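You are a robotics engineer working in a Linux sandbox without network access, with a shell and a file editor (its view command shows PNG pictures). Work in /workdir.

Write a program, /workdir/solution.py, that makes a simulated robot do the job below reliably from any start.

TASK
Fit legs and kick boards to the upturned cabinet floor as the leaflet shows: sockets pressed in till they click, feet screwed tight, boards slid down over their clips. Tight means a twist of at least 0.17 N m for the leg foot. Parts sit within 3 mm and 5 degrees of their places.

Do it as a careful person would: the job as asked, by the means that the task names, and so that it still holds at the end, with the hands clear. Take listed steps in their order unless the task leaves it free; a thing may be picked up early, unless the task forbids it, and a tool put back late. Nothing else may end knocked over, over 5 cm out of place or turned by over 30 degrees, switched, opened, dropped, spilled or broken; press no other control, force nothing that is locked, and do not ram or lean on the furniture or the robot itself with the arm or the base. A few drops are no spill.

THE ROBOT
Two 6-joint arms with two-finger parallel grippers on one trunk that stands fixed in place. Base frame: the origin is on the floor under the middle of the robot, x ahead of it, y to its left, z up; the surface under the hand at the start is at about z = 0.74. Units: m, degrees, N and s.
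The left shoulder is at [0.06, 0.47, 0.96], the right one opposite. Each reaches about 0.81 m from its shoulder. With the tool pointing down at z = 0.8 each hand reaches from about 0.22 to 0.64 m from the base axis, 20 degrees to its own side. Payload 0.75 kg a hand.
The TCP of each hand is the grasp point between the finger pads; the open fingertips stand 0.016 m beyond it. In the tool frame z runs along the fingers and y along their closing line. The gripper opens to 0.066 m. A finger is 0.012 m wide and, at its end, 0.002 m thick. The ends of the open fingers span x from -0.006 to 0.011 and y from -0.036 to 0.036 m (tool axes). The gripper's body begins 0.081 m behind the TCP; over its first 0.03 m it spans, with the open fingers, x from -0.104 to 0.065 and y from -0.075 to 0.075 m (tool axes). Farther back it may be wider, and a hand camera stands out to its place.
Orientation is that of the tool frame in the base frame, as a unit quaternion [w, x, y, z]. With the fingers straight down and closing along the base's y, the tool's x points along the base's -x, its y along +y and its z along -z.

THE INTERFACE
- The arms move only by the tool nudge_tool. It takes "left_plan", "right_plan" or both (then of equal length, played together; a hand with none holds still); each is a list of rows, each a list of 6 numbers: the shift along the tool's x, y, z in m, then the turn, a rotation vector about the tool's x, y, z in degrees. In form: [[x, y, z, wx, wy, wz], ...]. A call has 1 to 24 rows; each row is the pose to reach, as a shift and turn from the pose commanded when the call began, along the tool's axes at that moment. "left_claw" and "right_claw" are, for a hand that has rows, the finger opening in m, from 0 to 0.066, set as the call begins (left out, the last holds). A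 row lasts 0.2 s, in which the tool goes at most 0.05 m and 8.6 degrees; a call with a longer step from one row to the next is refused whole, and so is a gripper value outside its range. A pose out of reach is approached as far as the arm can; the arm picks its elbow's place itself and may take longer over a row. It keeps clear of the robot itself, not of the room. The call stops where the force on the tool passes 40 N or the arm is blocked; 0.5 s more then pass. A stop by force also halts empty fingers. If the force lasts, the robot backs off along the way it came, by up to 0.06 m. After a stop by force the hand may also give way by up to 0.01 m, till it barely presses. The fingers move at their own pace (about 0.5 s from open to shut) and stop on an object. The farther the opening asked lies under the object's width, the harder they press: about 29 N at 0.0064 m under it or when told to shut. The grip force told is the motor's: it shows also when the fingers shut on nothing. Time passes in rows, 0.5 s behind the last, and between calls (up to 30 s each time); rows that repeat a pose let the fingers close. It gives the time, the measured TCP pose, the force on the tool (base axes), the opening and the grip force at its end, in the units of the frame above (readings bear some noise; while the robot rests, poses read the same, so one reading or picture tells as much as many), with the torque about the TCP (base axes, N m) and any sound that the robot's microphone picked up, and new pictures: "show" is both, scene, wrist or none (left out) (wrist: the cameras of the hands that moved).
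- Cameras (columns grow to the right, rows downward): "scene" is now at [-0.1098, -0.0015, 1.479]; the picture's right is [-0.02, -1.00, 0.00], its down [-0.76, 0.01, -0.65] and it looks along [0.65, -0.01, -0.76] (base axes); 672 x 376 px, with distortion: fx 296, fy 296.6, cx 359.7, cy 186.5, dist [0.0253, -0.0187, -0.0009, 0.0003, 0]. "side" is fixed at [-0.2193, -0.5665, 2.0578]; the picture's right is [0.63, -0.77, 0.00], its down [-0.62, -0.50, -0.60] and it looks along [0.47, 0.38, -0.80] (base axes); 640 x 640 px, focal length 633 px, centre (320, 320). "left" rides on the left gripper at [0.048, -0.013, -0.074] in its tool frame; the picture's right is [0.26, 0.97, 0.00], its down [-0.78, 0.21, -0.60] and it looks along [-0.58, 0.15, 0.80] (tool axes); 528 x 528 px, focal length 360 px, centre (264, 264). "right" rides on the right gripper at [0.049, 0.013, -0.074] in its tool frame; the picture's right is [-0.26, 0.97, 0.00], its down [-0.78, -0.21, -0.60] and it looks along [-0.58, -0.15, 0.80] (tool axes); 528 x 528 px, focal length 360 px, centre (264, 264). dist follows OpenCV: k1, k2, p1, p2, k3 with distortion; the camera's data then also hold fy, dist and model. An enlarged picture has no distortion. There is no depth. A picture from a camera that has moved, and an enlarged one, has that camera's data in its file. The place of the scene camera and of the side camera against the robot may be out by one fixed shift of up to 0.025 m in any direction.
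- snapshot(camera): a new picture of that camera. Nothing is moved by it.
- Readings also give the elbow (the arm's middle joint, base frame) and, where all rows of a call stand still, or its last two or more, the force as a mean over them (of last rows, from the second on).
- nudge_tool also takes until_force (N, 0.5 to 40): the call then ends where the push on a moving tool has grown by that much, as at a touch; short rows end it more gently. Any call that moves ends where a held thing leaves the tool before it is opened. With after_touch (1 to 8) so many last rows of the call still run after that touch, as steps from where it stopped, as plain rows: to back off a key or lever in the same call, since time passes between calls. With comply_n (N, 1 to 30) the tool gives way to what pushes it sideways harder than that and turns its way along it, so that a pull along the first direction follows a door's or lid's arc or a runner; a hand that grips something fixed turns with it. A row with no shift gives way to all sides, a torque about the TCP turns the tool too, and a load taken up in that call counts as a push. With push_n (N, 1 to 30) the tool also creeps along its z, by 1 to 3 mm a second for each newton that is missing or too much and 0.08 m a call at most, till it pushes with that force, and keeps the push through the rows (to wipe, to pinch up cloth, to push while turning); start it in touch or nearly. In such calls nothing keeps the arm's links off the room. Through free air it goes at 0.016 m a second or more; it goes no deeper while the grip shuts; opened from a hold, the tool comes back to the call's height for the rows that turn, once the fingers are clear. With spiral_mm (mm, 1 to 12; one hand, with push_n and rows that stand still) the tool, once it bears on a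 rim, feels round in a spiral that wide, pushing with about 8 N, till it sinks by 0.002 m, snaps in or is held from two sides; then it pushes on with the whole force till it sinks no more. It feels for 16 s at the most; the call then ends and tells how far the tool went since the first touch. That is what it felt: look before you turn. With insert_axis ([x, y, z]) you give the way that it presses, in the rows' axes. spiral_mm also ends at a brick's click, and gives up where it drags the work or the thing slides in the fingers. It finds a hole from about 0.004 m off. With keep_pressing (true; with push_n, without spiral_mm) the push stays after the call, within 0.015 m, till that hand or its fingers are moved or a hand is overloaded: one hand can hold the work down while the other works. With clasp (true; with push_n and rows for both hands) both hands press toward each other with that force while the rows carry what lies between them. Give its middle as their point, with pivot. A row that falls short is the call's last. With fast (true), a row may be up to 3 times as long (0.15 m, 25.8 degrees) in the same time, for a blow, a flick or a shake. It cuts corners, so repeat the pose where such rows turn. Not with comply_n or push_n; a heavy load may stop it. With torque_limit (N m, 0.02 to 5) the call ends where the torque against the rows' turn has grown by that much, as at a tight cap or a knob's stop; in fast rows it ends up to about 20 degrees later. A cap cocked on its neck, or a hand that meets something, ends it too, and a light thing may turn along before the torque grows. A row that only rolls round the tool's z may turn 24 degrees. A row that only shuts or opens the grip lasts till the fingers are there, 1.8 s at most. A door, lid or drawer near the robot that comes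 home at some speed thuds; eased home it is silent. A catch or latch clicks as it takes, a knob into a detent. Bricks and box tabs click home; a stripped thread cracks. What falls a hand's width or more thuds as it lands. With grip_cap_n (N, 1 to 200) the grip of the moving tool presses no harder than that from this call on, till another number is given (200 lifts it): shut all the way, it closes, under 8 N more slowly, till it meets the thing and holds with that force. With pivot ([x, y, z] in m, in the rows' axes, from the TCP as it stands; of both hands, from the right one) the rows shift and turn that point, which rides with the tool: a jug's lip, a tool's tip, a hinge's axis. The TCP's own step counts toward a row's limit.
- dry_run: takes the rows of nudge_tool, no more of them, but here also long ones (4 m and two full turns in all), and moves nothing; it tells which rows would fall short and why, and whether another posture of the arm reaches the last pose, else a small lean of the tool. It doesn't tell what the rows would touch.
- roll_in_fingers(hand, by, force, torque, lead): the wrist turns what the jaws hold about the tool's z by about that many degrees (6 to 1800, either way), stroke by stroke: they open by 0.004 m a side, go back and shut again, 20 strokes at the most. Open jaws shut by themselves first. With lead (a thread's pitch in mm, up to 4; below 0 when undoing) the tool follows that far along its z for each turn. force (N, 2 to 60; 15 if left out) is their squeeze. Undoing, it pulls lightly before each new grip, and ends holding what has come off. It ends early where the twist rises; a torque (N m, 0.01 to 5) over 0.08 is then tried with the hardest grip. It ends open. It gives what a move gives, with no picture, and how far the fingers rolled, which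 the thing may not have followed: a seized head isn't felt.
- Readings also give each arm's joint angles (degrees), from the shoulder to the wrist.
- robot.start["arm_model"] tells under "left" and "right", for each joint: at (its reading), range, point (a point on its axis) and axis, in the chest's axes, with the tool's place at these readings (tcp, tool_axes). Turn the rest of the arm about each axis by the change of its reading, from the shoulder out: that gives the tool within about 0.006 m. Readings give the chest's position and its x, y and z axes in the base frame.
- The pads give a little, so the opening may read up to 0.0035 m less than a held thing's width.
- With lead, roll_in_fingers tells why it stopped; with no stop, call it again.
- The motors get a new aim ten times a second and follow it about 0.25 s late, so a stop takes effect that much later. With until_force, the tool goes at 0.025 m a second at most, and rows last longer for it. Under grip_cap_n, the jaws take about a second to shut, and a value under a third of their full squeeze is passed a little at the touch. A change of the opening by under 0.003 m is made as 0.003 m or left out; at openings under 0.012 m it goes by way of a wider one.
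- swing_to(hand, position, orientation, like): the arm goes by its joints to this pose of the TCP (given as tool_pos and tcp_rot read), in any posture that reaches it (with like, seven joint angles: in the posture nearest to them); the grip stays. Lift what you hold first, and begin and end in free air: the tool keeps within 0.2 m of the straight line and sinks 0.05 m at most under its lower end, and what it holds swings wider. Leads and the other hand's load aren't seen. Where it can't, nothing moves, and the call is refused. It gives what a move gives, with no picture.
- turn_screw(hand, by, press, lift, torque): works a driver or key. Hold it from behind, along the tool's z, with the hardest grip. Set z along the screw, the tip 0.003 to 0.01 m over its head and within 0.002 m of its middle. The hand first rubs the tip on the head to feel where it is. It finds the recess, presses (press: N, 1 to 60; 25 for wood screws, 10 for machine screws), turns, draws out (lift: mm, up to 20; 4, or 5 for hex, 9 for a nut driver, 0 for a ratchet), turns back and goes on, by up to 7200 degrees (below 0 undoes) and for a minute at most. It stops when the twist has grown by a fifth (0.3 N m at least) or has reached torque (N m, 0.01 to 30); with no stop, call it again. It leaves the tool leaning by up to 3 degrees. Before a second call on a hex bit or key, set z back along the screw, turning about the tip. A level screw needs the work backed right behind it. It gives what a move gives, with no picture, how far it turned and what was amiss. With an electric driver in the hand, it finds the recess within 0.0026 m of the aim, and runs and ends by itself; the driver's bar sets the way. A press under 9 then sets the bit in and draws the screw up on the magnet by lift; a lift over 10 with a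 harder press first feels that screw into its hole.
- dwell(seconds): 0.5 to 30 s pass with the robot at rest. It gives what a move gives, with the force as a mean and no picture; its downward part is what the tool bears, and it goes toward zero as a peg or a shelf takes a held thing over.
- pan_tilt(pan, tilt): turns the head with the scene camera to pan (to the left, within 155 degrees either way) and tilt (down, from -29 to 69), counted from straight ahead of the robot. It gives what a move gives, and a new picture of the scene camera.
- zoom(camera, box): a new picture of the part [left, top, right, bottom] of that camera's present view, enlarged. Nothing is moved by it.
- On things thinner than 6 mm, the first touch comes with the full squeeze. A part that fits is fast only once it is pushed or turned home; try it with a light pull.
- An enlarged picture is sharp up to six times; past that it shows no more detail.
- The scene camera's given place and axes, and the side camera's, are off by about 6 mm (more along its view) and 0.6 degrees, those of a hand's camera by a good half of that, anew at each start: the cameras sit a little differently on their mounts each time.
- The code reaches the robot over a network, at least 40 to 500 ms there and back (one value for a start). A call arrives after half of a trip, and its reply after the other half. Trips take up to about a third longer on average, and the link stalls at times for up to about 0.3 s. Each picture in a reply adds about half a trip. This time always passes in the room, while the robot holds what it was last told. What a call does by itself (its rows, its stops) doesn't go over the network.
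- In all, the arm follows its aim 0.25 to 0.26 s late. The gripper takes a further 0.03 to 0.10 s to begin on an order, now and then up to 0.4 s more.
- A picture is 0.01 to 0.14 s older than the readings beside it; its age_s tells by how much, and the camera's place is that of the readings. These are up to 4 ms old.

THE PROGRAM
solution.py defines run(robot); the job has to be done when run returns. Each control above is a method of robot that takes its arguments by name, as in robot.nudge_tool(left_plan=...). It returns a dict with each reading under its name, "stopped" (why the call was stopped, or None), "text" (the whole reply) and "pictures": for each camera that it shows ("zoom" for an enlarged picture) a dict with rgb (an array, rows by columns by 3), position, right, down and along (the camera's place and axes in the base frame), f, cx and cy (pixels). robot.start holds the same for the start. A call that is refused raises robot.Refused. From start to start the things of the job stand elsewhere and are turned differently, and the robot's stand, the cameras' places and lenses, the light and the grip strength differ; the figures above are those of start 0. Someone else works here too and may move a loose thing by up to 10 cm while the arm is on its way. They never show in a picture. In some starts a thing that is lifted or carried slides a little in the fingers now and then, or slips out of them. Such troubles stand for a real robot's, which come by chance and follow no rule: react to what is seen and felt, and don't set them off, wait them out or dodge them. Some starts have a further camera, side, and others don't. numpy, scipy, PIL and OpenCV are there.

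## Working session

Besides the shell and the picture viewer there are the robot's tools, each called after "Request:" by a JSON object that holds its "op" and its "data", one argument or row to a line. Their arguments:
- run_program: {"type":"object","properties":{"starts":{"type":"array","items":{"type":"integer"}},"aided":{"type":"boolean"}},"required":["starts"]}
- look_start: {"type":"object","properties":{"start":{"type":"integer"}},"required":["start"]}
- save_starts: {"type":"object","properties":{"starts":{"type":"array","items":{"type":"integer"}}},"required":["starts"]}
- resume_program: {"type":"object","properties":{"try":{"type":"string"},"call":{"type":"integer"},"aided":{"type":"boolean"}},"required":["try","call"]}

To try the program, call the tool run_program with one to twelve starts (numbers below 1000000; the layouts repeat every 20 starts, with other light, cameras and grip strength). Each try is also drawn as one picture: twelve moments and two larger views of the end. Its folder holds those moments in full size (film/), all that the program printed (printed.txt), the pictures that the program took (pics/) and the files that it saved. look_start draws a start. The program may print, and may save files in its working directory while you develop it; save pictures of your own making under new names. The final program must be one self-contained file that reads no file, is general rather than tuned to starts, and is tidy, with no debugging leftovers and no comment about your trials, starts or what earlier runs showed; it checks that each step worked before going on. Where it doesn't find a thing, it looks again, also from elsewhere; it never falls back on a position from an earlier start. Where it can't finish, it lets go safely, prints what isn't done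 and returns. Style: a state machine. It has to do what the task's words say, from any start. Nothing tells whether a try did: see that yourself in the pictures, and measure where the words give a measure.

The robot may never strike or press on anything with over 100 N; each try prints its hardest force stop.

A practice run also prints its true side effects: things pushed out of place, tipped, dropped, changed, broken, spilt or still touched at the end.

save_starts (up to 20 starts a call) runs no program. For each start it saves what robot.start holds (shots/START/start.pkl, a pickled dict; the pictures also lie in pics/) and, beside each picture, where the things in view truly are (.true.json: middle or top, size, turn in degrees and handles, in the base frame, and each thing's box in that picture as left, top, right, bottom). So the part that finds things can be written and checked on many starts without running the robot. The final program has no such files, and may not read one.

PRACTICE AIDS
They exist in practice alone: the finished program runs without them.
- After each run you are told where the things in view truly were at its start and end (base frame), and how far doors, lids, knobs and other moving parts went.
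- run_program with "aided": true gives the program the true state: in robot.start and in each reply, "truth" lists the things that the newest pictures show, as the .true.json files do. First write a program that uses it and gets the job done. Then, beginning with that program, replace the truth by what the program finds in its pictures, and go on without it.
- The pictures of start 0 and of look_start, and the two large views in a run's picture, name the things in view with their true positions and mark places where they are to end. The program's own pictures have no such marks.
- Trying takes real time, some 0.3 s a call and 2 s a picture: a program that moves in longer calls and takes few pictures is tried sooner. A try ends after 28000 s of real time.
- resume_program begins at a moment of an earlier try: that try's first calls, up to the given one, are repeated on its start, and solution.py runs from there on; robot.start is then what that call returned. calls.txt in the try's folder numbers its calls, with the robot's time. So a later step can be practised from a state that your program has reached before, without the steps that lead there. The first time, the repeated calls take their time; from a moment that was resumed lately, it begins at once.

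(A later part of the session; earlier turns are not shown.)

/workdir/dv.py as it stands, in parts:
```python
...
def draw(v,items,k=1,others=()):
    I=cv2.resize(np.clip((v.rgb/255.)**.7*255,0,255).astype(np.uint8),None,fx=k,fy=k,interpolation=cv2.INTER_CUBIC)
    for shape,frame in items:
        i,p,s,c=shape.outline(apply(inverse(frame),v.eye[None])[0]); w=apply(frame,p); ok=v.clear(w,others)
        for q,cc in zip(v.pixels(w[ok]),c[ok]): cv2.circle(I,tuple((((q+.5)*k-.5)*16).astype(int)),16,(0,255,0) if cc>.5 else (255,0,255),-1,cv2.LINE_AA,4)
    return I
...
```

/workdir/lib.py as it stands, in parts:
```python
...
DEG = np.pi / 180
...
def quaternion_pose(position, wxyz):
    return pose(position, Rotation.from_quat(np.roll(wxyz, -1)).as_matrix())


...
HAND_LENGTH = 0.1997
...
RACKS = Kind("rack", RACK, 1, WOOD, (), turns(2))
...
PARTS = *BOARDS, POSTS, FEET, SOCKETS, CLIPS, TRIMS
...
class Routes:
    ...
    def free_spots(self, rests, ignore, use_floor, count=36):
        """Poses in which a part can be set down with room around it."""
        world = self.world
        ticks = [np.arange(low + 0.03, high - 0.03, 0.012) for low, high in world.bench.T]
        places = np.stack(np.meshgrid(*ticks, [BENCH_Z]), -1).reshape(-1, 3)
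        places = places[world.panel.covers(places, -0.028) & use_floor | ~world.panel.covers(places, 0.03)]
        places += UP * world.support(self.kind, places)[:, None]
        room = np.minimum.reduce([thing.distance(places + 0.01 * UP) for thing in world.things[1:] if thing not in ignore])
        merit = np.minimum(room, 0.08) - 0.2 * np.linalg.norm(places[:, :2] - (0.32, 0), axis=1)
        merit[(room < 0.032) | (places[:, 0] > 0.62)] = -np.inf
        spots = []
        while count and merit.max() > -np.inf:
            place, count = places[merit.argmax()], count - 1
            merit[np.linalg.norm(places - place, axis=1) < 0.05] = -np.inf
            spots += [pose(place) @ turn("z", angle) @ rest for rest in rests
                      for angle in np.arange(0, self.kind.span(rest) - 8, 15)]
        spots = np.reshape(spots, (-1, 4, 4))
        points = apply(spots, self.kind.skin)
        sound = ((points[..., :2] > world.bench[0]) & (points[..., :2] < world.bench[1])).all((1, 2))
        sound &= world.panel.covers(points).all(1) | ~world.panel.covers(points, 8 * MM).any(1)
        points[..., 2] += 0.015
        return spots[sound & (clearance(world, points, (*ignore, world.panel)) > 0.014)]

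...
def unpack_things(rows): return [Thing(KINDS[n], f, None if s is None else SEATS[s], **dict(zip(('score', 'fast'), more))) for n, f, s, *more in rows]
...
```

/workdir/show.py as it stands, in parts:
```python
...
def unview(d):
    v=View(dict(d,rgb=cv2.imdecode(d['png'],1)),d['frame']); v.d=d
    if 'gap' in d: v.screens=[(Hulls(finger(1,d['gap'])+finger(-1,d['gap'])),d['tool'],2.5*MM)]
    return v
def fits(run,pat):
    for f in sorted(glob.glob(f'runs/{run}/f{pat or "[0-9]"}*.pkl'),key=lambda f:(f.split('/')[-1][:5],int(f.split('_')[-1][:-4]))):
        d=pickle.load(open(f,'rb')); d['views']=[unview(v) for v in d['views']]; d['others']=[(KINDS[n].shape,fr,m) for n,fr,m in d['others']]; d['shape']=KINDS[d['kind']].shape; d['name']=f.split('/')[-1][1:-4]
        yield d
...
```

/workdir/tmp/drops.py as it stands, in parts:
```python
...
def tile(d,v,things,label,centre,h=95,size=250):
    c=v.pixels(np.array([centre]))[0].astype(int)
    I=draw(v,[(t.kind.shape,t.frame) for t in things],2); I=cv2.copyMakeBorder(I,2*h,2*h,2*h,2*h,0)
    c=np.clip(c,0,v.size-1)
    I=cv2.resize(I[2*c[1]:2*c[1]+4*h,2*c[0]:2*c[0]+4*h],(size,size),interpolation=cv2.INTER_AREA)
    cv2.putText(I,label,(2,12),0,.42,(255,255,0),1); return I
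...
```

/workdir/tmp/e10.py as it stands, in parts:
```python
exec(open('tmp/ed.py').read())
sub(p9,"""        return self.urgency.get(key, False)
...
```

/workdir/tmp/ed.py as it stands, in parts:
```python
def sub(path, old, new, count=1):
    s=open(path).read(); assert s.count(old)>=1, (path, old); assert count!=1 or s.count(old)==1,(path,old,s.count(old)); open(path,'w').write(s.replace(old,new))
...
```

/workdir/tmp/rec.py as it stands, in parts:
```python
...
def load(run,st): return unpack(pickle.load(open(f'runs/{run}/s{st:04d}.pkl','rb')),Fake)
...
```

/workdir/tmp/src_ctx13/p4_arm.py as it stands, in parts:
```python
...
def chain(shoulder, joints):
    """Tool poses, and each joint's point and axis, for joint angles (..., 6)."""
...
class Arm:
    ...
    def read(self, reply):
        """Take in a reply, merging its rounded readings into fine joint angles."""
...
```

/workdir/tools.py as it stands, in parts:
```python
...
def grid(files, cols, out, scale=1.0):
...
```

View /workdir/runs/034_start17/film.png

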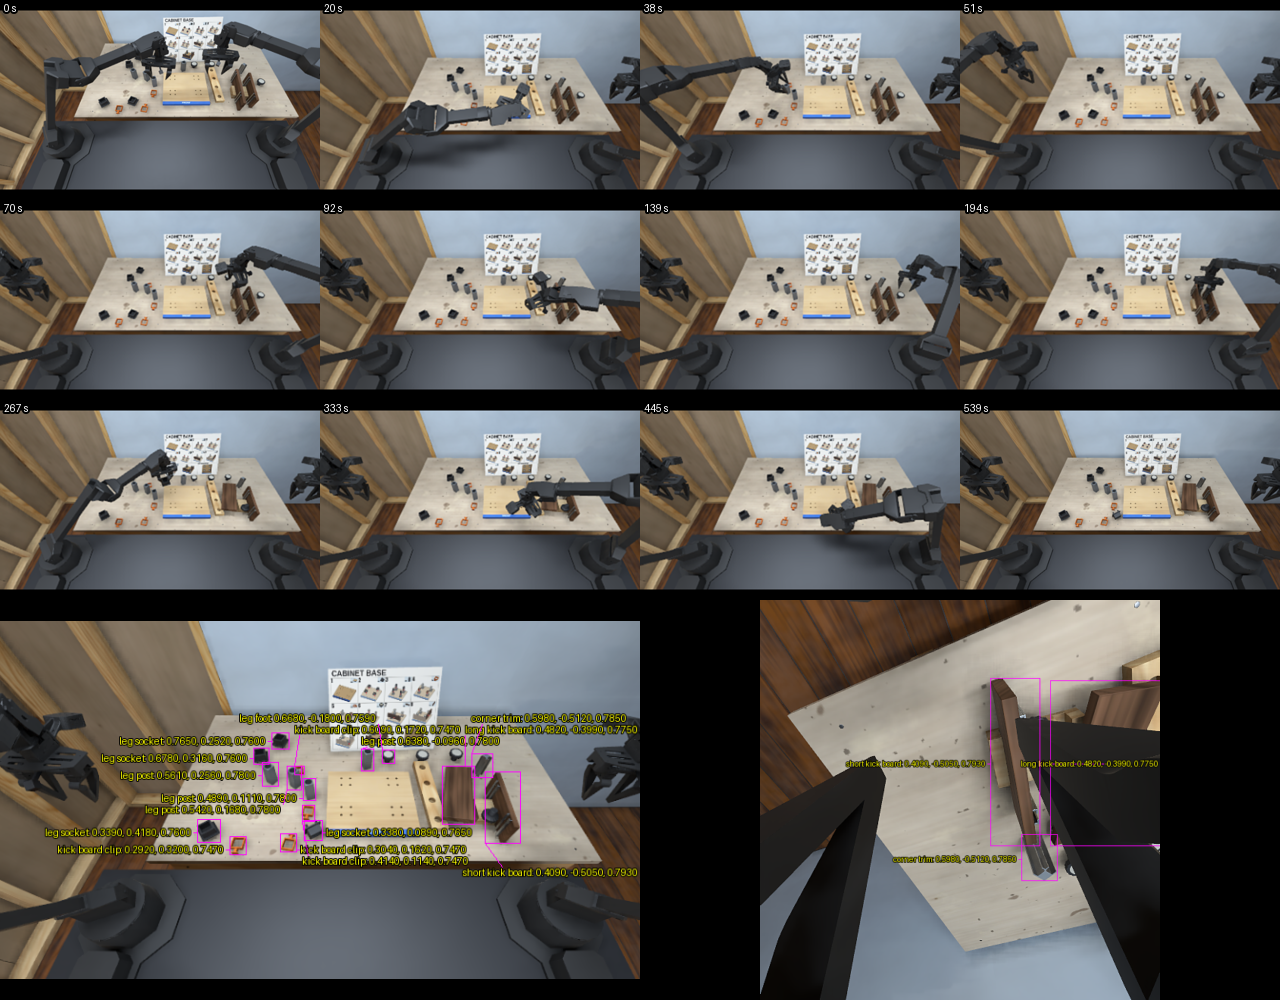

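```bash
cd /workdir && python3 - <<'E'
import sys; sys.path.insert(0,'tmp')
from rec import *
L=pickle.load(open('runs/034_start17/log.pkl','rb'))['log']
j=load('034_start17',136); h=j.hands[1]
for i,e in enumerate(L):
    if e['n'] in (138,140,141,142,151,153,154,155,156,157,166,168,169,170) and e['name']=='nudge_tool':
        r=e['reply']; k=[x for x in r if x.startswith('right') and 'joint' in x][0]
        aim=L[i+1]['aims'][1]; T=chain(h.shoulder,np.delete(np.array(r[k]),2)*DEG*0+aim)
        print(e['n'],np.round(r['right_tool_pos'],3),np.round(r[k]),'aim',np.round(aim/DEG),r.get('stopped'),np.round(r['right_ft_force']),'wrist',T[1][3].round(3))
E
sed -n 1,75p src/p4_arm.py
```

```text
138 [ 0.26 -0.2   0.83] [ 72.  27.   0. 109. -32.  73. -38.] aim [ 71.  29. 109. -33.  71. -36.] None [0. 0. 2.] wrist [ 0.19 -0.09  0.97]
140 [ 0.26 -0.2   0.83] [ 72.  27.   0. 109. -33.  73. -38.] aim [ 72.  26. 109. -33.  73. -38.] None [ 0. -0.  1.] wrist [ 0.18 -0.09  0.99]
141 [ 0.26 -0.2   0.83] [ 72.  28.   0. 109. -33.  73. -37.] aim [ 72.  26. 109. -33.  73. -38.] None [ 0. -1.  2.] wrist [ 0.18 -0.09  0.99]
142 [ 0.26 -0.2   0.83] [ 72.  28.   0. 109. -33.  73. -37.] aim [ 72.  27. 109. -33.  73. -37.] None [ 0. -1.  1.] wrist [ 0.18 -0.09  0.99]
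151 [ 0.26 -0.19  0.81] [ 76.  39.   0. 101. -37.  85. 148.] aim [ 75.  38. 100. -37.  85. 148.] None [ 0. -2.  1.] wrist [ 0.17 -0.05  0.93]
153 [ 0.26 -0.19  0.8 ] [ 75.  39.   0. 102. -38.  82. 148.] aim [ 74.  41. 104. -39.  81. 150.] None [ 1. -0.  2.] wrist [ 0.17 -0.07  0.9 ]
154 [ 0.26 -0.19  0.8 ] [ 75.  39.   0. 102. -38.  82. 149.] aim [ 74.  43. 105. -40.  79. 152.] None [-1. -1.  2.] wrist [ 0.18 -0.08  0.89]
155 [ 0.26 -0.19  0.81] [ 76.  39.   0. 101. -38.  83. 149.] aim [ 76.  38. 101. -38.  83. 149.] None [0. 0. 0.] wrist [ 0.16 -0.06  0.93]
156 [ 0.26 -0.19  0.81] [ 76.  39.   0. 101. -38.  83. 149.] aim [ 76.  38. 101. -38.  83. 149.] None [ 0.  1. -0.] wrist [ 0.16 -0.06  0.93]
157 [ 0.26 -0.19  0.81] [ 76.  39.   0. 101. -38.  83. 149.] aim [ 76.  38. 101. -38.  83. 149.] None [-0.  1.  1.] wrist [ 0.17 -0.06  0.93]
168 [ 0.27 -0.22  0.77] [ 63.  27.   0. 119. -29.  50. 138.] aim [ 63.  27. 119. -29.  50. 139.] None [0. 1. 2.] wrist [ 0.22 -0.15  0.95]
169 [ 0.27 -0.22  0.77] [ 63.  27.   0. 119. -29.  50. 138.] aim [ 63.  27. 119. -29.  50. 139.] None [-1.  1.  4.] wrist [ 0.22 -0.15  0.95]
170 [ 0.27 -0.22  0.81] [ 63.  21.   0. 118. -27.  56. 134.] aim [ 63.  19. 118. -27.  57. 134.] None [-1.  0. -4.] wrist [ 0.22 -0.15  1.  ]


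# ---------------------------------------------------------------- arms

UPPER_ARM = np.array([0.06, 0.0, 0.30])
FOREARM = 0.30
HAND_LENGTH = 0.1997
FLANGE = axis_turn(1, np.pi / 2)
JOINT_LOW = np.array([-170, -98, 19, -170, 7, -170]) * DEG
JOINT_HIGH = np.array([170, 69.3, 152, 170, 123, 170]) * DEG
SLACK = np.array([2, 2, 6, 2, 2, 2]) * DEG
OPEN = 0.066


def chain(shoulder, joints):
    """Tool poses, and each joint's point and axis, for joint angles (..., 6)."""
    joints = np.asarray(joints, float)
    links = (None, None, UPPER_ARM, np.array([FOREARM, 0, 0]), None, None)
    point = np.broadcast_to(shoulder, joints.shape[:-1] + (3,))
    frame, points, axes = np.eye(3), [], []
    for k, axis in enumerate((2, 1, 1, 0, 1, 0)):
        if links[k] is not None:
            point = point + frame @ links[k]
        frame = frame @ axis_turn(axis, joints[..., k] - (np.pi / 2 if k == 2 else 0))
        points.append(point)
        axes.append(frame[..., axis])
    tool = np.zeros(joints.shape[:-1] + (4, 4))
    tool[..., :3, :3] = frame @ FLANGE
    tool[..., :3, 3] = point + HAND_LENGTH * frame[..., 0]
    tool[..., 3, 3] = 1
    return tool, np.stack(points, -2), np.stack(axes, -2)


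def joints_for(shoulder, tool):
    """Elbow-up joint angles for tool poses (..., 4, 4); NaN where out of reach."""
    wrist = tool[..., :3, 3] - HAND_LENGTH * tool[..., :3, 2] - shoulder
    upper, crank = np.linalg.norm(UPPER_ARM), np.arctan2(UPPER_ARM[0], UPPER_ARM[2])
    cosine = ((wrist ** 2).sum(-1) - upper ** 2 - FOREARM ** 2) / (2 * upper * FOREARM)
    bend = np.arccos(np.where(abs(cosine) < 1, cosine, np.nan))
    waist = np.arctan2(wrist[..., 1], wrist[..., 0])
    lift = (np.arctan2(np.hypot(wrist[..., 0], wrist[..., 1]), wrist[..., 2]) - crank
            - np.arctan2(FOREARM * np.sin(bend), upper + FOREARM * cosine))
    forearm = axis_turn(2, waist) @ axis_turn(1, lift + bend + crank - np.pi / 2)
    rest = np.swapaxes(forearm, -1, -2) @ tool[..., :3, :3] @ FLANGE.T
    return np.stack([waist, lift, bend + crank,
                     np.arctan2(rest[..., 1, 0], -rest[..., 2, 0]),
                     np.arccos(np.clip(rest[..., 0, 0], -1, 1)),
                     np.arctan2(rest[..., 0, 1], rest[..., 0, 2])], -1)


class Arm:
    """One arm: calibrated kinematics, and control that makes up for sag and friction."""

    STIFFNESS = np.array([200.0, 280.0, 235.0, 47.0, 125.0, 35.0])
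    TOLERANCE = np.array([0.025, 0.03, 0.04, 0.07, 0.06, 0.12]) * DEG

    def __init__(self, robot, side):
        self.robot, self.side = robot, side
        self.sign = 1 if side == "left" else -1
        self.mirror = np.array([-self.sign, 1, 1, -self.sign, 1, -self.sign])
        start = robot.start
        self.shoulder = np.array(start["arm_model"][side]["point"][1]) + [0, 0, 0.96]
        self.offsets, self.base, self.heard = np.zeros(6), np.eye(4), ""
        self.read(start)
        self.given_mount = inverse(self.tool) @ camera_pose(start["pictures"][side])
        self.mount = self.given_mount
        self.lens = start["pictures"][side]
        self.aim = self.wanted = self.joints.copy()
        self.sense = np.zeros(6)
        self.rest = self.solve(shift(0.25, 0.55 * self.sign, 1.05) @ TOOL_DOWN)

    def read_tool(self, reply):
        return quaternion_pose(reply[self.side + "_tool_pos"], reply[self.side + "_tcp_rot"])

    def read(self, reply):
```

```bash
cd /workdir && python3 - <<'E'
import sys; sys.path.insert(0,'tmp')
from rec import *
rows=[]
for f in sorted(glob.glob('runs/03[0124]_*/log.pkl')):
    L=pickle.load(open(f,'rb'))['log']; m=[]
    for e in L:
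        r=e['reply']
        for s in ('left','right'):
            if e['name']=='nudge_tool' and s+'_plan' in e['args']:
                T=quaternion_pose(r[s+'_tool_pos'],r[s+'_tcp_rot']); w=T[:3,3]-HAND_LENGTH*T[:3,2]
                m.append((np.hypot(*w[:2]),*w,e['n']))
    m=np.array(sorted(m)); k=(m[:,0]<.24).sum()
    if k: print(f[5:-8],k,m[0].round(3).tolist())
E
grep -c "kept from" runs/03[0124]*/o.txt | grep -v ":0"
```

```text
030_start22 5 [0.173, 0.168, -0.042, 1.136, 56.0]
030_start25 11 [0.168, 0.15, 0.077, 1.15, 53.0]
030_start27 25 [0.155, 0.154, 0.022, 1.128, 55.0]
030_start30 7 [0.165, 0.162, 0.034, 1.126, 57.0]
030_start39 6 [0.16, 0.156, -0.034, 1.138, 9.0]
030_start54 16 [0.13, 0.117, 0.057, 0.98, 1037.0]
031_start24 3 [0.194, 0.193, 0.016, 1.126, 55.0]
031_start26 4 [0.175, 0.158, 0.076, 1.126, 53.0]
031_start28 2 [0.221, 0.217, 0.042, 1.125, 55.0]
031_start35 11 [0.169, 0.165, -0.038, 1.139, 55.0]
031_start38 13 [0.213, 0.196, -0.084, 1.008, 1199.0]
031_start40 9 [0.157, 0.145, 0.061, 1.125, 53.0]
031_start45 8 [0.169, 0.15, 0.079, 1.149, 53.0]
032_start29 9 [0.166, 0.166, -0.001, 1.126, 6.0]
032_start31 15 [0.175, 0.171, -0.035, 1.139, 56.0]
032_start37 4 [0.199, 0.172, -0.101, 1.124, 55.0]
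032_start44 4 [0.193, 0.192, 0.017, 1.127, 55.0]
032_start48 7 [0.221, 0.202, 0.089, 0.957, 74.0]
032_start58 2 [0.221, 0.217, 0.041, 1.12, 53.0]
032_start60 12 [0.156, 0.143, 0.062, 1.124, 53.0]
032_start65 9 [0.168, 0.148, 0.078, 1.15, 53.0]
032_start74 10 [0.127, 0.114, 0.057, 0.977, 1003.0]
034_start1 4 [0.167, 0.141, 0.088, 1.133, 52.0]
034_start10 5 [0.167, 0.163, 0.034, 1.127, 56.0]
034_start13 6 [0.16, 0.152, -0.05, 1.132, 49.0]
034_start14 5 [0.165, 0.159, -0.045, 1.164, 8.0]
034_start15 9 [0.146, 0.122, -0.08, 1.141, 12.0]
034_start17 19 [0.17, 0.166, -0.035, 1.138, 56.0]
034_start19 6 [0.171, 0.167, 0.035, 1.143, 54.0]
034_start4 3 [0.187, 0.186, 0.017, 1.139, 13.0]
034_start6 10 [0.175, 0.159, 0.074, 1.128, 53.0]
034_start8 7 [0.217, 0.214, 0.036, 1.128, 11.0]
runs/034_start17/o.txt:4
```

```bash
cd /workdir && sed -n '/^\[156\] == RECOVER/,$p' runs/034_start4/o.txt | cut -c1-170; echo; sed -n '/^\[210\] == RECOVER/,/^\[230\]/p' runs/034_start13/o.txt | cut -c1-170 | head -20; cat show.py | head -40; ls runs/034_start4 runs/034_start13 | tr '\n' ' '
```

```text
[156] == RECOVER corner trim right at [ 466. -419.  788.] [1.   0.01 0.01] tilt 30 cost 0.5 w 28 real=1291
[158]   seen [-1.5  0.8  0.   0.  -0.   0.4] 0.81
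[159]     free [-1.   1.2 -0.1 -0.   0.   0.3] [ 1. -0.  0.]
[160]     free [-0.3  0.8 -0.8  0.   0.2  0.3] [-0.  1.  1.]
[163]   in hand [ 0.32 -0.46  0.69  0.62 -0.4  -0.49] gap 26.7 0.81
[163]   set down at [ 609. -618.  830.]
[166]   in hand [ 1.2   0.09 -0.47  0.45  0.94  0.39] gap 26.7 0.75
[167]     to 0.0 F0: [ 0.8 -1.8  1.8  0.2 -0.5 -0.1] [-3. -0.  2.]
[168]     to -2.5 F0: [ 0.5 -1.3  0.4 -0.2 -0.1 -0. ] [-4. -0.  3.]
[175]   floor [ 0.01 -0.   -0.  ] 0.73
[175]   GONE [('corner trim', [612.0, -615.0], 0.48)]
[181]   NEW [('corner', 730, -167, 0.51, 'LYING')] missing []
[181] == RECOVER corner trim right at [ 730. -167.  791.] [-0.97  0.24 -0.1 ] tilt 56 cost 9.7 w 28 real=1642
[183] >>> Setback: a corner trim is not where it was.
[189]   floor [-0.01  0.    0.  ] 0.73
[195]   NEW [('corner', 679, 147, 0.4, 'up')] missing []
[195] >>> Not done: 4 x socket, 4 x post, 4 x clip, 4 x foot, 1 x long board, 1 x short board, 1 x corner trim
[195] END t=449 real=1691/341

[210] == RECOVER corner trim right at [ 323. -436.  754.] [1. 0. 0.] tilt 20 cost 1.4 w 28 real=1461
[212]   seen [ 0.6  0.2  0.   0.   0.  -0.3] 0.66
[213]     free [-1.1 -0.1 -1.3  0.2  0.2  0.3] [ 0. -0.  1.]
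[214]     free [ 3.4 -0.9 10.   0.6 -0.6 -0.3] [-6. -8. 34.]
[214] >>> Setback: the fingers did not get down beside the corner trim.
[220]   floor [-0.21 -0.05  0.02] 0.75
[226]   NEW [] missing ['socket']
[268] >>> Not done: 4 x socket, 4 x post, 4 x clip, 4 x foot, 1 x long board, 1 x short board, 1 x corner trim
[268] END t=629 real=1608/436
"""show.py RUN call[_k] ... : overlays of the fits made at these calls -> tmp/s.jpg"""
from dv import *
import sys
def unview(d):
    v=View(dict(d,rgb=cv2.imdecode(d['png'],1)),d['frame']); v.d=d
    if 'gap' in d: v.screens=[(Hulls(finger(1,d['gap'])+finger(-1,d['gap'])),d['tool'],2.5*MM)]
    return v
def fits(run,pat):
    for f in sorted(glob.glob(f'runs/{run}/f{pat or "[0-9]"}*.pkl'),key=lambda f:(f.split('/')[-1][:5],int(f.split('_')[-1][:-4]))):
        d=pickle.load(open(f,'rb')); d['views']=[unview(v) for v in d['views']]; d['others']=[(KINDS[n].shape,fr,m) for n,fr,m in d['others']]; d['shape']=KINDS[d['kind']].shape; d['name']=f.split('/')[-1][1:-4]
        yield d
if __name__=='__main__':
    ims=[]
    for c in sys.argv[2:]:
        for d in fits(sys.argv[1],c.zfill(4) if '_' not in c else c.split('_')[0].zfill(4)+'_'+c.split('_')[1]):
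            for v in d['views']:
                I=draw(v,[(d['shape'],d['found'])],1,d['others']); cv2.putText(I,f"{d['name']} {d['who']} {d['share']:.2f}",(4,16),0,.5,(255,255,0),1); ims.append(I)
    grid(ims,min(len(ims),3 if len(ims)<7 else 4),'tmp/s.jpg',1 if len(ims)<7 else .8)
runs/034_start13: calls.txt f0068_0.pkl f0085_1.pkl f0089_2.pkl f0150_3.pkl f0212_4.pkl f0268_5.pkl film film.png log.pkl o.txt ov0065.pkl ov0083.pkl ov0104.pkl ov0166.pkl ov0220.pkl ov0226.pkl pics printed.txt s0083.pkl s0148.pkl s0210.pkl s0266.pkl solution.py  runs/034_start4: calls.txt f0068_0.pkl f0085_1.pkl f0101_2.pkl f0113_3.pkl f0119_4.pkl f0122_5.pkl f0140_6.pkl f0158_7.pkl f0163_8.pkl f0166_9.pkl f0183_10.pkl f0195_11.pkl film film.png log.pkl o.txt ov0066.pkl ov0083.pkl ov0099.pkl ov0132.pkl ov0138.pkl ov0156.pkl ov0175.pkl ov0181.pkl ov0189.pkl ov0195.pkl pics printed.txt s0083.pkl s0099.pkl s0101.pkl s0108.pkl s0119.pkl s0138.pkl s0156.pkl s0163.pkl s0181.pkl s0195.pkl solution.py 
```

```bash
cd /workdir && python3 - <<'E'
import sys; sys.path.insert(0,'tmp')
from rec import *
ims=[]
for run,c in (('034_start4','0166'),('034_start4','0183'),('034_start13','0212')):
    d=next(fits(run,c)); v=d['views'][0]; ims.append(cv2.resize(draw(v,[(d['shape'],d['found'])],1,d['others']),(500,500)))
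v=unview(pickle.load(open('runs/034_start4/ov0181.pkl','rb')))
T=unpack_things(pickle.load(open('runs/034_start4/s0181.pkl','rb'))['things'])
ims.append(tile(None,v,[t for t in T if t.kind in PARTS],'4 ov181',np.array([.6,-.58,.76]),170,500))
ims.append(tile(None,v,[t for t in T if t.kind in PARTS],'4 ov181',np.array([.73,-.17,.76]),120,500))
v=unview(pickle.load(open('runs/034_start13/ov0166.pkl','rb')))
T=unpack_things(pickle.load(open('runs/034_start13/s0210.pkl','rb'))['things'])
ims.append(tile(None,v,[t for t in T if t.kind in PARTS+(RACKS,)],'13',np.array([.34,-.43,.76]),170,500))
grid(ims,3,'tmp/s.jpg',1)
E
```

```text
(no output)
```

View /workdir/tmp/s.jpg

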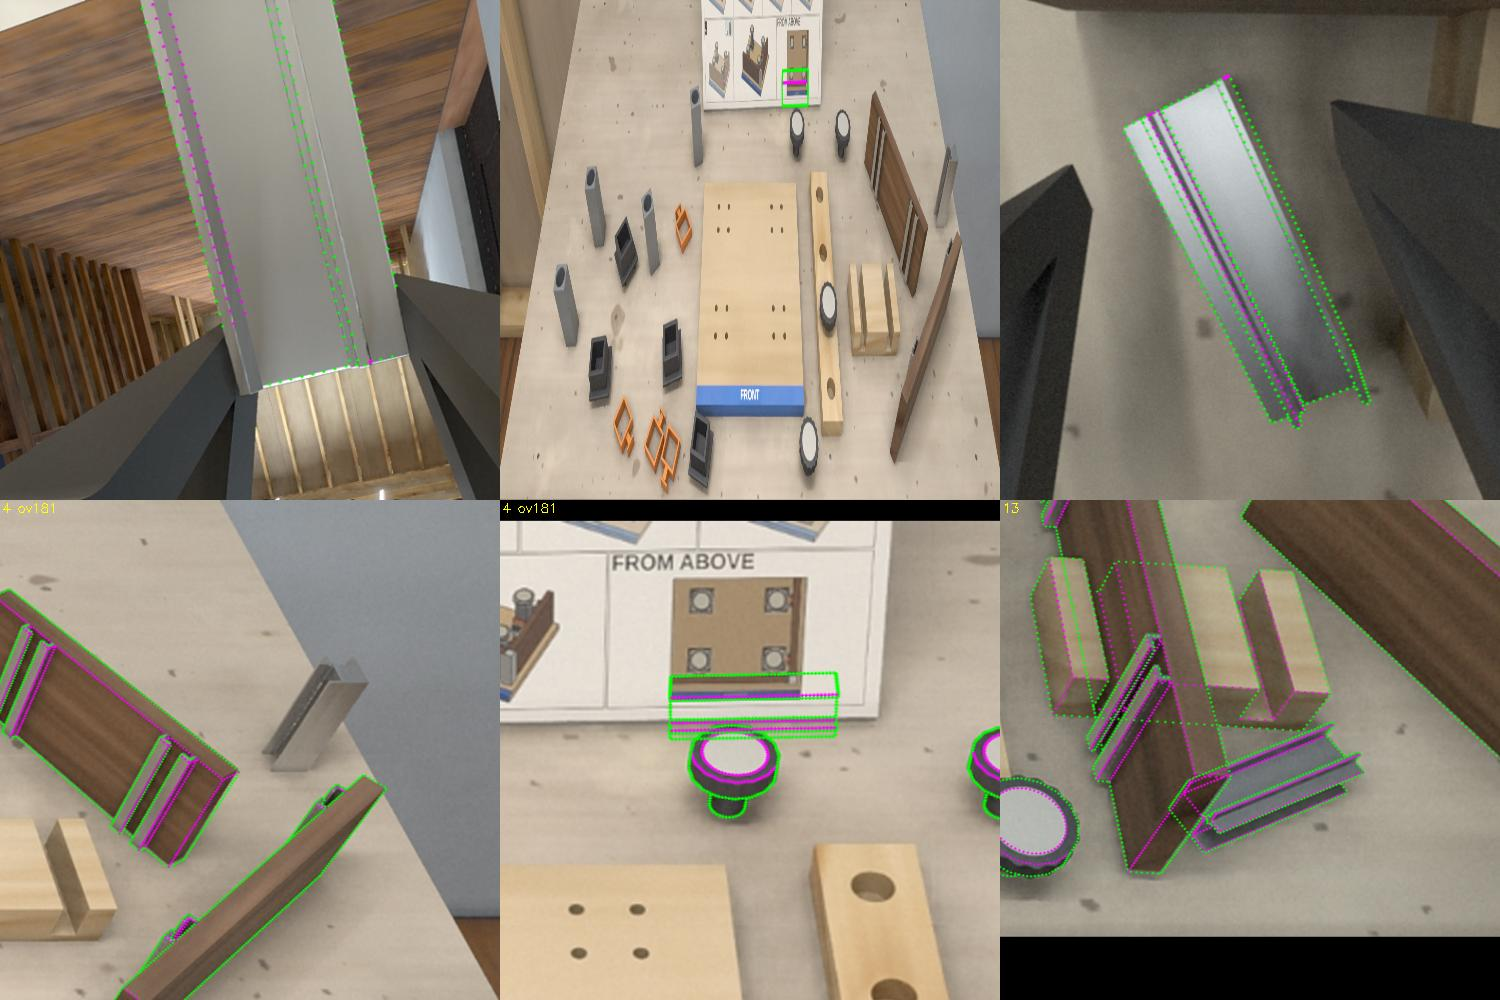

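```bash
cd /workdir && python3 - <<'E'
exec(open('tmp/ed.py').read())
sub(p7,"""        \"\"\"Poses in which a part can be set down with room around it.\"\"\"
        world = self.world
        ticks = [np.arange(low + 0.03, high - 0.03, 0.012) for low, high in world.bench.T]
""","""        \"\"\"Poses in which a part can be set down with room around it, and with the bench behind it as the head sees it.\"\"\"
        world = self.world
        ticks = [np.arange(low + 0.03, high - 0.03, 0.012) for low, high in (world.bench * [1, 0.88]).T]
""")
E
python3 build.py lib; (nohup ./par.sh plan.py 14 15 4 7 > tmp/plan_out.txt 2>&1 &) ; sed -n 75,200p src/p4_arm.py; cat src/p5_calib.py
```

```text
    def read(self, reply):
        """Take in a reply, merging its rounded readings into fine joint angles."""
        rough = np.delete(reply[self.side + "_joint angles"], 2) * DEG * self.mirror
        tool, points, axes = chain(self.shoulder, rough)
        told = self.read_tool(reply)
        elbow_rate = np.cross(axes, points[2] - points).T * [1, 1, 0, 0, 0, 0]
        rates = np.r_[np.cross(axes, tool[:3, 3] - points).T, elbow_rate, axes.T, np.eye(6)]
        errors = np.r_[told[:3, 3] - tool[:3, 3], reply[self.side + "_elbow"] - points[2],
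                       pose_step(told @ inverse(tool))[3:], np.zeros(6)]
        weights = np.repeat([7.0, 3.5, 1.0, 1.0, 1.0], 3)
        self.joints = rough + np.linalg.lstsq(rates * weights[:, None], errors * weights)[0]
        self.force = np.array(reply[self.side + "_ft_force"])
        self.moment = np.array(reply[self.side + "_moment"])
        self.opening = reply[self.side + "_finger_gap"]
        self.heard += reply.get("heard", "")

    def tool_at(self, joints):
        return self.base @ chain(self.shoulder, joints + self.offsets)[0]

    @property
    def tool(self):
        return self.tool_at(self.joints)

    def look(self, points=None, margin=10 * MM):
        """A picture from the hand's camera, whole or enlarged about these points."""
        if points is None:
            picture = self.robot.snapshot(camera=self.side)["pictures"][self.side]
        else:
            box = self.view_from(self.tool, self.opening).box(points, margin)
            picture = self.robot.zoom(camera=self.side, box=box)["pictures"]["zoom"]
        joints = joints_for(self.shoulder, camera_pose(picture) @ inverse(self.given_mount))
        if abs(joints - self.joints).max() < 3 * DEG:
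            self.joints = joints
        return self.view_from(self.tool, self.opening, picture)

    def view_from(self, tool, opening, picture=None):
        """The camera's view past the fingers; a narrow gap between them is kept open to their very faces."""
        view = View(picture or self.lens, tool @ self.mount)
        view.screens = [(fingers(round(max(opening, 0.02), 3)), tool, 2.5 * MM)]
        return view

    def solve(self, tool, slack=0.0):
        """Joint readings that put the tool truly at these poses; NaN where none do."""
        joints = joints_for(self.shoulder, inverse(self.base) @ tool) - self.offsets
        within = ((joints > JOINT_LOW - slack) & (joints < JOINT_HIGH + slack)).all(-1, keepdims=True)
        return np.where(within, joints, np.nan)

    def gravity(self, joints):
        tool, points, axes = chain(self.shoulder, joints)
        masses = ((0.8, 0.3 * points[1] + 0.7 * points[2], 2), (0.7, (points[2] + points[3]) / 2, 3),
                  (0.9, points[3] + tool[:3, :3] @ [-0.015, 0, 0.09], 6))
        torque = np.zeros(6)
        for mass, centre, count in masses:
            torque[:count] += (np.cross(centre - points, -9.81 * mass * UP) * axes).sum(1)[:count]
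        return torque

    def edges(self, joints):
        """How far the aim must lead each joint to move it backward, and forward."""
        torque = self.gravity(joints)
        sag = -np.array([0, 0.16, 0.14, 0.65, 0.55, 0]) * torque
        friction = np.array([0.24, 0.14, 0.5, 0.18, 0.2, 0.3]) + [0, 0.08, 0, 0, 0, 0] * abs(torque)
        return np.array([sag - friction, sag + friction]) * DEG

    def lead(self, joints, sense):
        back, forth = self.edges(joints)
        return (back + forth) / 2 + sense * (forth - back) / 2

    def yield_to(self, joints, force, point, moment=(0, 0, 0)):
        """The extra aim that makes the hand exert this force at a point, and this moment."""
        _, points, axes = chain(self.shoulder, joints + self.offsets)
        return (np.cross(axes, point - points) @ force + axes @ moment) / self.STIFFNESS

    def swing(self, joints):
        """Go to these joints by the robot's own planner, which also resets the aim."""
        aim = joints + self.lead(joints, 0)
        tool = chain(self.shoulder, aim)[0]
        reply = self.robot.swing_to(
            hand=self.side, position=tool[:3, 3].tolist(),
            orientation=np.roll(Rotation.from_matrix(tool[:3, :3]).as_quat(), 1).tolist(),
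            like=np.insert(aim * self.mirror / DEG, 2, 0).tolist())
        self.aim, self.sense = aim, np.zeros(6)
        self.read(reply)

    def rows_to(self, aims, pace):
        """Split a path of joint aims into steps that a row can take."""
        rows, last = [], self.aim
        for aim in aims:
            for count in itertools.count(1):
                between = np.linspace(last, aim, count + 1)
                tools = chain(self.shoulder, between)[0]
                steps = pose_step(inverse(tools[:-1]) @ tools[1:])
                if np.linalg.norm(steps.reshape(-1, 2, 3) / [[0.046], [7.4 * DEG]], axis=2).max() < pace:
                    break
            rows += list(between[1:])
            last = aim
        return np.array(rows)

    def send(self, aims, claw=None, **options):
        """Play joint aims as rows of the tool's motion."""
        rows, self.wanted = self.rows_to(aims, 3 if options.get("fast") else 1), aims[-1]
        if claw is not None:
            options[self.side + "_claw"] = float(np.clip(claw, 0, OPEN))
        while len(rows):
            steps = pose_step(inverse(chain(self.shoulder, self.aim)[0]) @ chain(self.shoulder, rows[:24])[0])
            steps[:, 3:] /= DEG
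            count = np.argmax(np.r_[np.linalg.norm(steps[:, 3:], axis=1) > 100, True])
            reply = self.robot.nudge_tool(**{self.side + "_plan": steps[:count].tolist()}, **options)
            self.aim, rows = rows[count - 1], rows[count:]
            self.read(reply)
            if reply["stopped"] or "out of reach" in reply["text"] and abs(self.aim - self.joints).max() > 4 * DEG:
                self.aim = self.joints + self.lead(self.joints, 0)
                raise Trouble(f"the {self.side} arm was {reply['stopped'] or 'kept from its aim'}")

    def follow(self, path, claw=None, extra=0.0):
        """Run along a path of joint readings, leading each joint the way it moves."""
        aims, last = [], self.joints
        for joints in path:
            moving = abs(joints - last) > self.TOLERANCE
            self.sense = np.where(moving, np.sign(joints - last), self.sense)
            last = np.where(moving, joints, last)
            aims.append(joints + self.lead(joints, self.sense) + extra)
        self.send(aims, claw)
# ---------------------------------------------------------------- calibration

class Head:
    """The scene camera, set to look over the bench."""

    def __init__(self, robot):
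        self.robot = robot
        picture = robot.pan_tilt(pan=0, tilt=52)["pictures"]["scene"]
        self.correction = np.eye(4)
        self.whole = View(picture, camera_pose(picture))

    def look(self, points, margin=0.0):
        """An enlarged picture that takes in these points."""
        picture = self.robot.zoom(camera="scene", box=self.whole.box(points, margin))["pictures"]["zoom"]
        return View(picture, self.correction @ camera_pose(picture))

    def overview(self, bench, rows, columns):
        """One picture of the bench, put together from enlarged ones."""
        (near, right), (far, left) = bench
        pixels = self.whole.pixels(np.array([[x, y, z] for x in (near, far - 0.06) for y in (right + 0.04, left - 0.04)
                                             for z in (BENCH_Z, BENCH_Z + 0.06)]))
        low, high = np.maximum(pixels.min(0), 0), np.minimum(pixels.max(0), self.whole.size)
        tile = (high - low) / [columns, rows]
        scale = min(1 / ((tile + 6) / self.whole.size).max(), 3.4)
        centre = (self.whole.centre - low) * scale
        whole = View({"rgb": np.zeros((*((high - low) * scale).astype(int)[::-1], 3), np.uint8),
                      "f": self.whole.focal * scale, "cx": centre[0], "cy": centre[1]}, self.whole.frame)
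        for column, row in itertools.product(range(columns), range(rows)):
            corners = low + tile * [[column, row], [column + 1, row + 1]] + [[-3], [3]]
            view = self.look(self.whole.on_level(corners, BENCH_Z))
            cv2.warpPerspective(view.rgb, whole.matrix @ np.linalg.inv(view.matrix), whole.size.tolist(), whole.rgb,
                                cv2.INTER_LINEAR, cv2.BORDER_TRANSPARENT)
        return whole

    def settle(self, given, true):
        self.correction = true @ inverse(given) @ self.correction
        self.whole.frame = true @ inverse(given) @ self.whole.frame


def level_pose(x, y, z, angle):
    return pose((x, y, z), axis_turn(2, angle))


def sight_floor(head):
    """The head camera's pose as given, and its pose in the floor's frame."""
    for x, y in itertools.product((0.48, 0.58, 0.40), (-0.05, -0.2, 0.1)):
        view = head.look([x, y, FLOOR_Z] + CORNERS * [0.2, 0.3, 0])
        camera = find_holes(view, least=9)
        if camera is not None:
            closer = head.look(apply(view.frame @ inverse(camera), HOLES * 1.35))
            better = find_holes(closer, least=9)
            return view.frame, camera if better is None else better
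    raise Trouble("the cabinet floor was not found")


def lookouts(arm, floor, count):
    """Well spread postures in which the hand's camera sees a floor's holes from on high."""
    random = np.random.default_rng(0)
    draws = random.uniform((-150, -60, -25, 0.22, -0.1, -0.15), (50, 28, 25, 0.42, 0.45, 0.15), (6000, 6))
    tools = np.tile(np.eye(4), (len(draws), 1, 1))
    tools[:, :3, :3] = Rotation.from_euler("ZYX", draws[:, :3] * [arm.sign, 1, 1], degrees=True).as_matrix()
    tools = tools @ TOOL_DOWN
    sight = arm.mount[:3, 3] + draws[:, 3:4] * unit(np.c_[draws[:, 5], -draws[:, 4], np.ones(len(draws))] @ arm.mount[:3, :3].T)
    tools[:, :3, 3] = floor[:3, 3] - (tools[:, :3, :3] @ sight[..., None])[..., 0]
    joints = arm.solve(tools)
    usable = (joints[:, 2] > 36 * DEG) & (tools[:, 2, 3] > 0.92) & (abs(tools[:, 0, 3] - 0.42) < 0.2)
    usable &= unit((tools @ arm.mount)[:, :3, 3] - floor[:3, 3])[:, 2] > 0.62
    holes = apply(floor, HOLES * 1.15)
    shown = np.array([arm.view_from(tool, OPEN).clear(holes).sum() for tool in tools[usable]])
    if len(shown) < 3 * count:
        return []
    joints = joints[usable][shown >= min(14, np.sort(shown)[-3 * count])]
    chosen, scale = [joints[0]], joints.std(0)
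    while len(chosen) < count:
        spread = np.linalg.norm((joints[:, None] - chosen) / scale, axis=-1).min(1)
        chosen.append(joints[spread.argmax()])
    return sorted(chosen, key=lambda one: one[5])


def fit_calibration(arms, sights, rough):
    """Set each arm's joint offsets, base and camera mount; give the floor's pose."""
    def adopt(values):
        for arm, own in zip(arms, values[3:].reshape(-1, 17)):
            arm.offsets, arm.mount = own[:6], arm.given_mount @ step_pose(own[6:12])
            arm.base = pose(arm.shoulder) @ step_pose(np.r_[own[12:], 0]) @ pose(-arm.shoulder)
        return level_pose(values[0], values[1], FLOOR_Z, values[2])

    def misfits(values):
        floor = adopt(values)
        out = [0.3 * (values[:2] - rough[:2, 3]) / 0.03]
        for arm, own in zip(arms, values[3:].reshape(-1, 17)):
            out.append(0.3 * own / np.repeat([0.05, 0.003, 0.006, 0.003, 0.0015, 0.003], [6, 3, 3, 2, 1, 2]))
            if sights[arm.side]:
                joints, cameras = map(np.array, zip(*sights[arm.side]))
                steps = pose_step(inverse(floor @ cameras) @ arm.tool_at(joints) @ arm.mount)
                out.append((steps / np.repeat([MM, DEG / 3], 3)).ravel())
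        return np.concatenate(out)

    start = np.r_[rough[:2, 3], heading(rough), np.zeros(17 * len(arms))]
    return adopt(least_squares(misfits, start, x_scale=0.01, loss="soft_l1").x)


def calibrate(head, arms, count=12):
    """Calibrate both arms and the head on the floor's holes; give the floor's pose."""
    given, camera = sight_floor(head)
    floor, sights = given @ inverse(camera), {arm.side: [] for arm in arms}
    for arm in arms:
        unread = []
        for joints in lookouts(arm, floor, count):
            arm.follow([joints] * 3, claw=OPEN)
            view = arm.look()
            unread.append((arm.joints, view))
            for joints, view in unread[::-1]:
                view.frame = arm.tool_at(joints) @ arm.mount
                seen = find_holes(view, least=10)
                if seen is not None:
                    sights[arm.side].append((joints, seen))
                    unread = [one for one in unread if one[1] is not view]
                    floor = fit_calibration(arms, sights, floor)
        arm.follow([arm.rest])
        if len(sights[arm.side]) < 5:
            raise Trouble(f"the {arm.side} hand's camera did not make out the floor's holes")
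    if gap(inverse(camera), inverse(sight_floor(head)[1]))[0] > 4 * MM:
        raise Trouble("the cabinet floor was moved while the arms were measured")
    head.settle(given, floor @ camera)
    return floor
```

```bash
cd /workdir && cat tmp/plan_out.txt | tail -40; ps aux | grep -c plan.py; ps aux --sort=-%cpu | head -5
```

```text
4
USER       PID %CPU %MEM    VSZ   RSS TTY      STAT START   TIME COMMAND
root     13293  0.4  0.0      0     0 ?        I    19:27   0:28 [kdamond.0]
```

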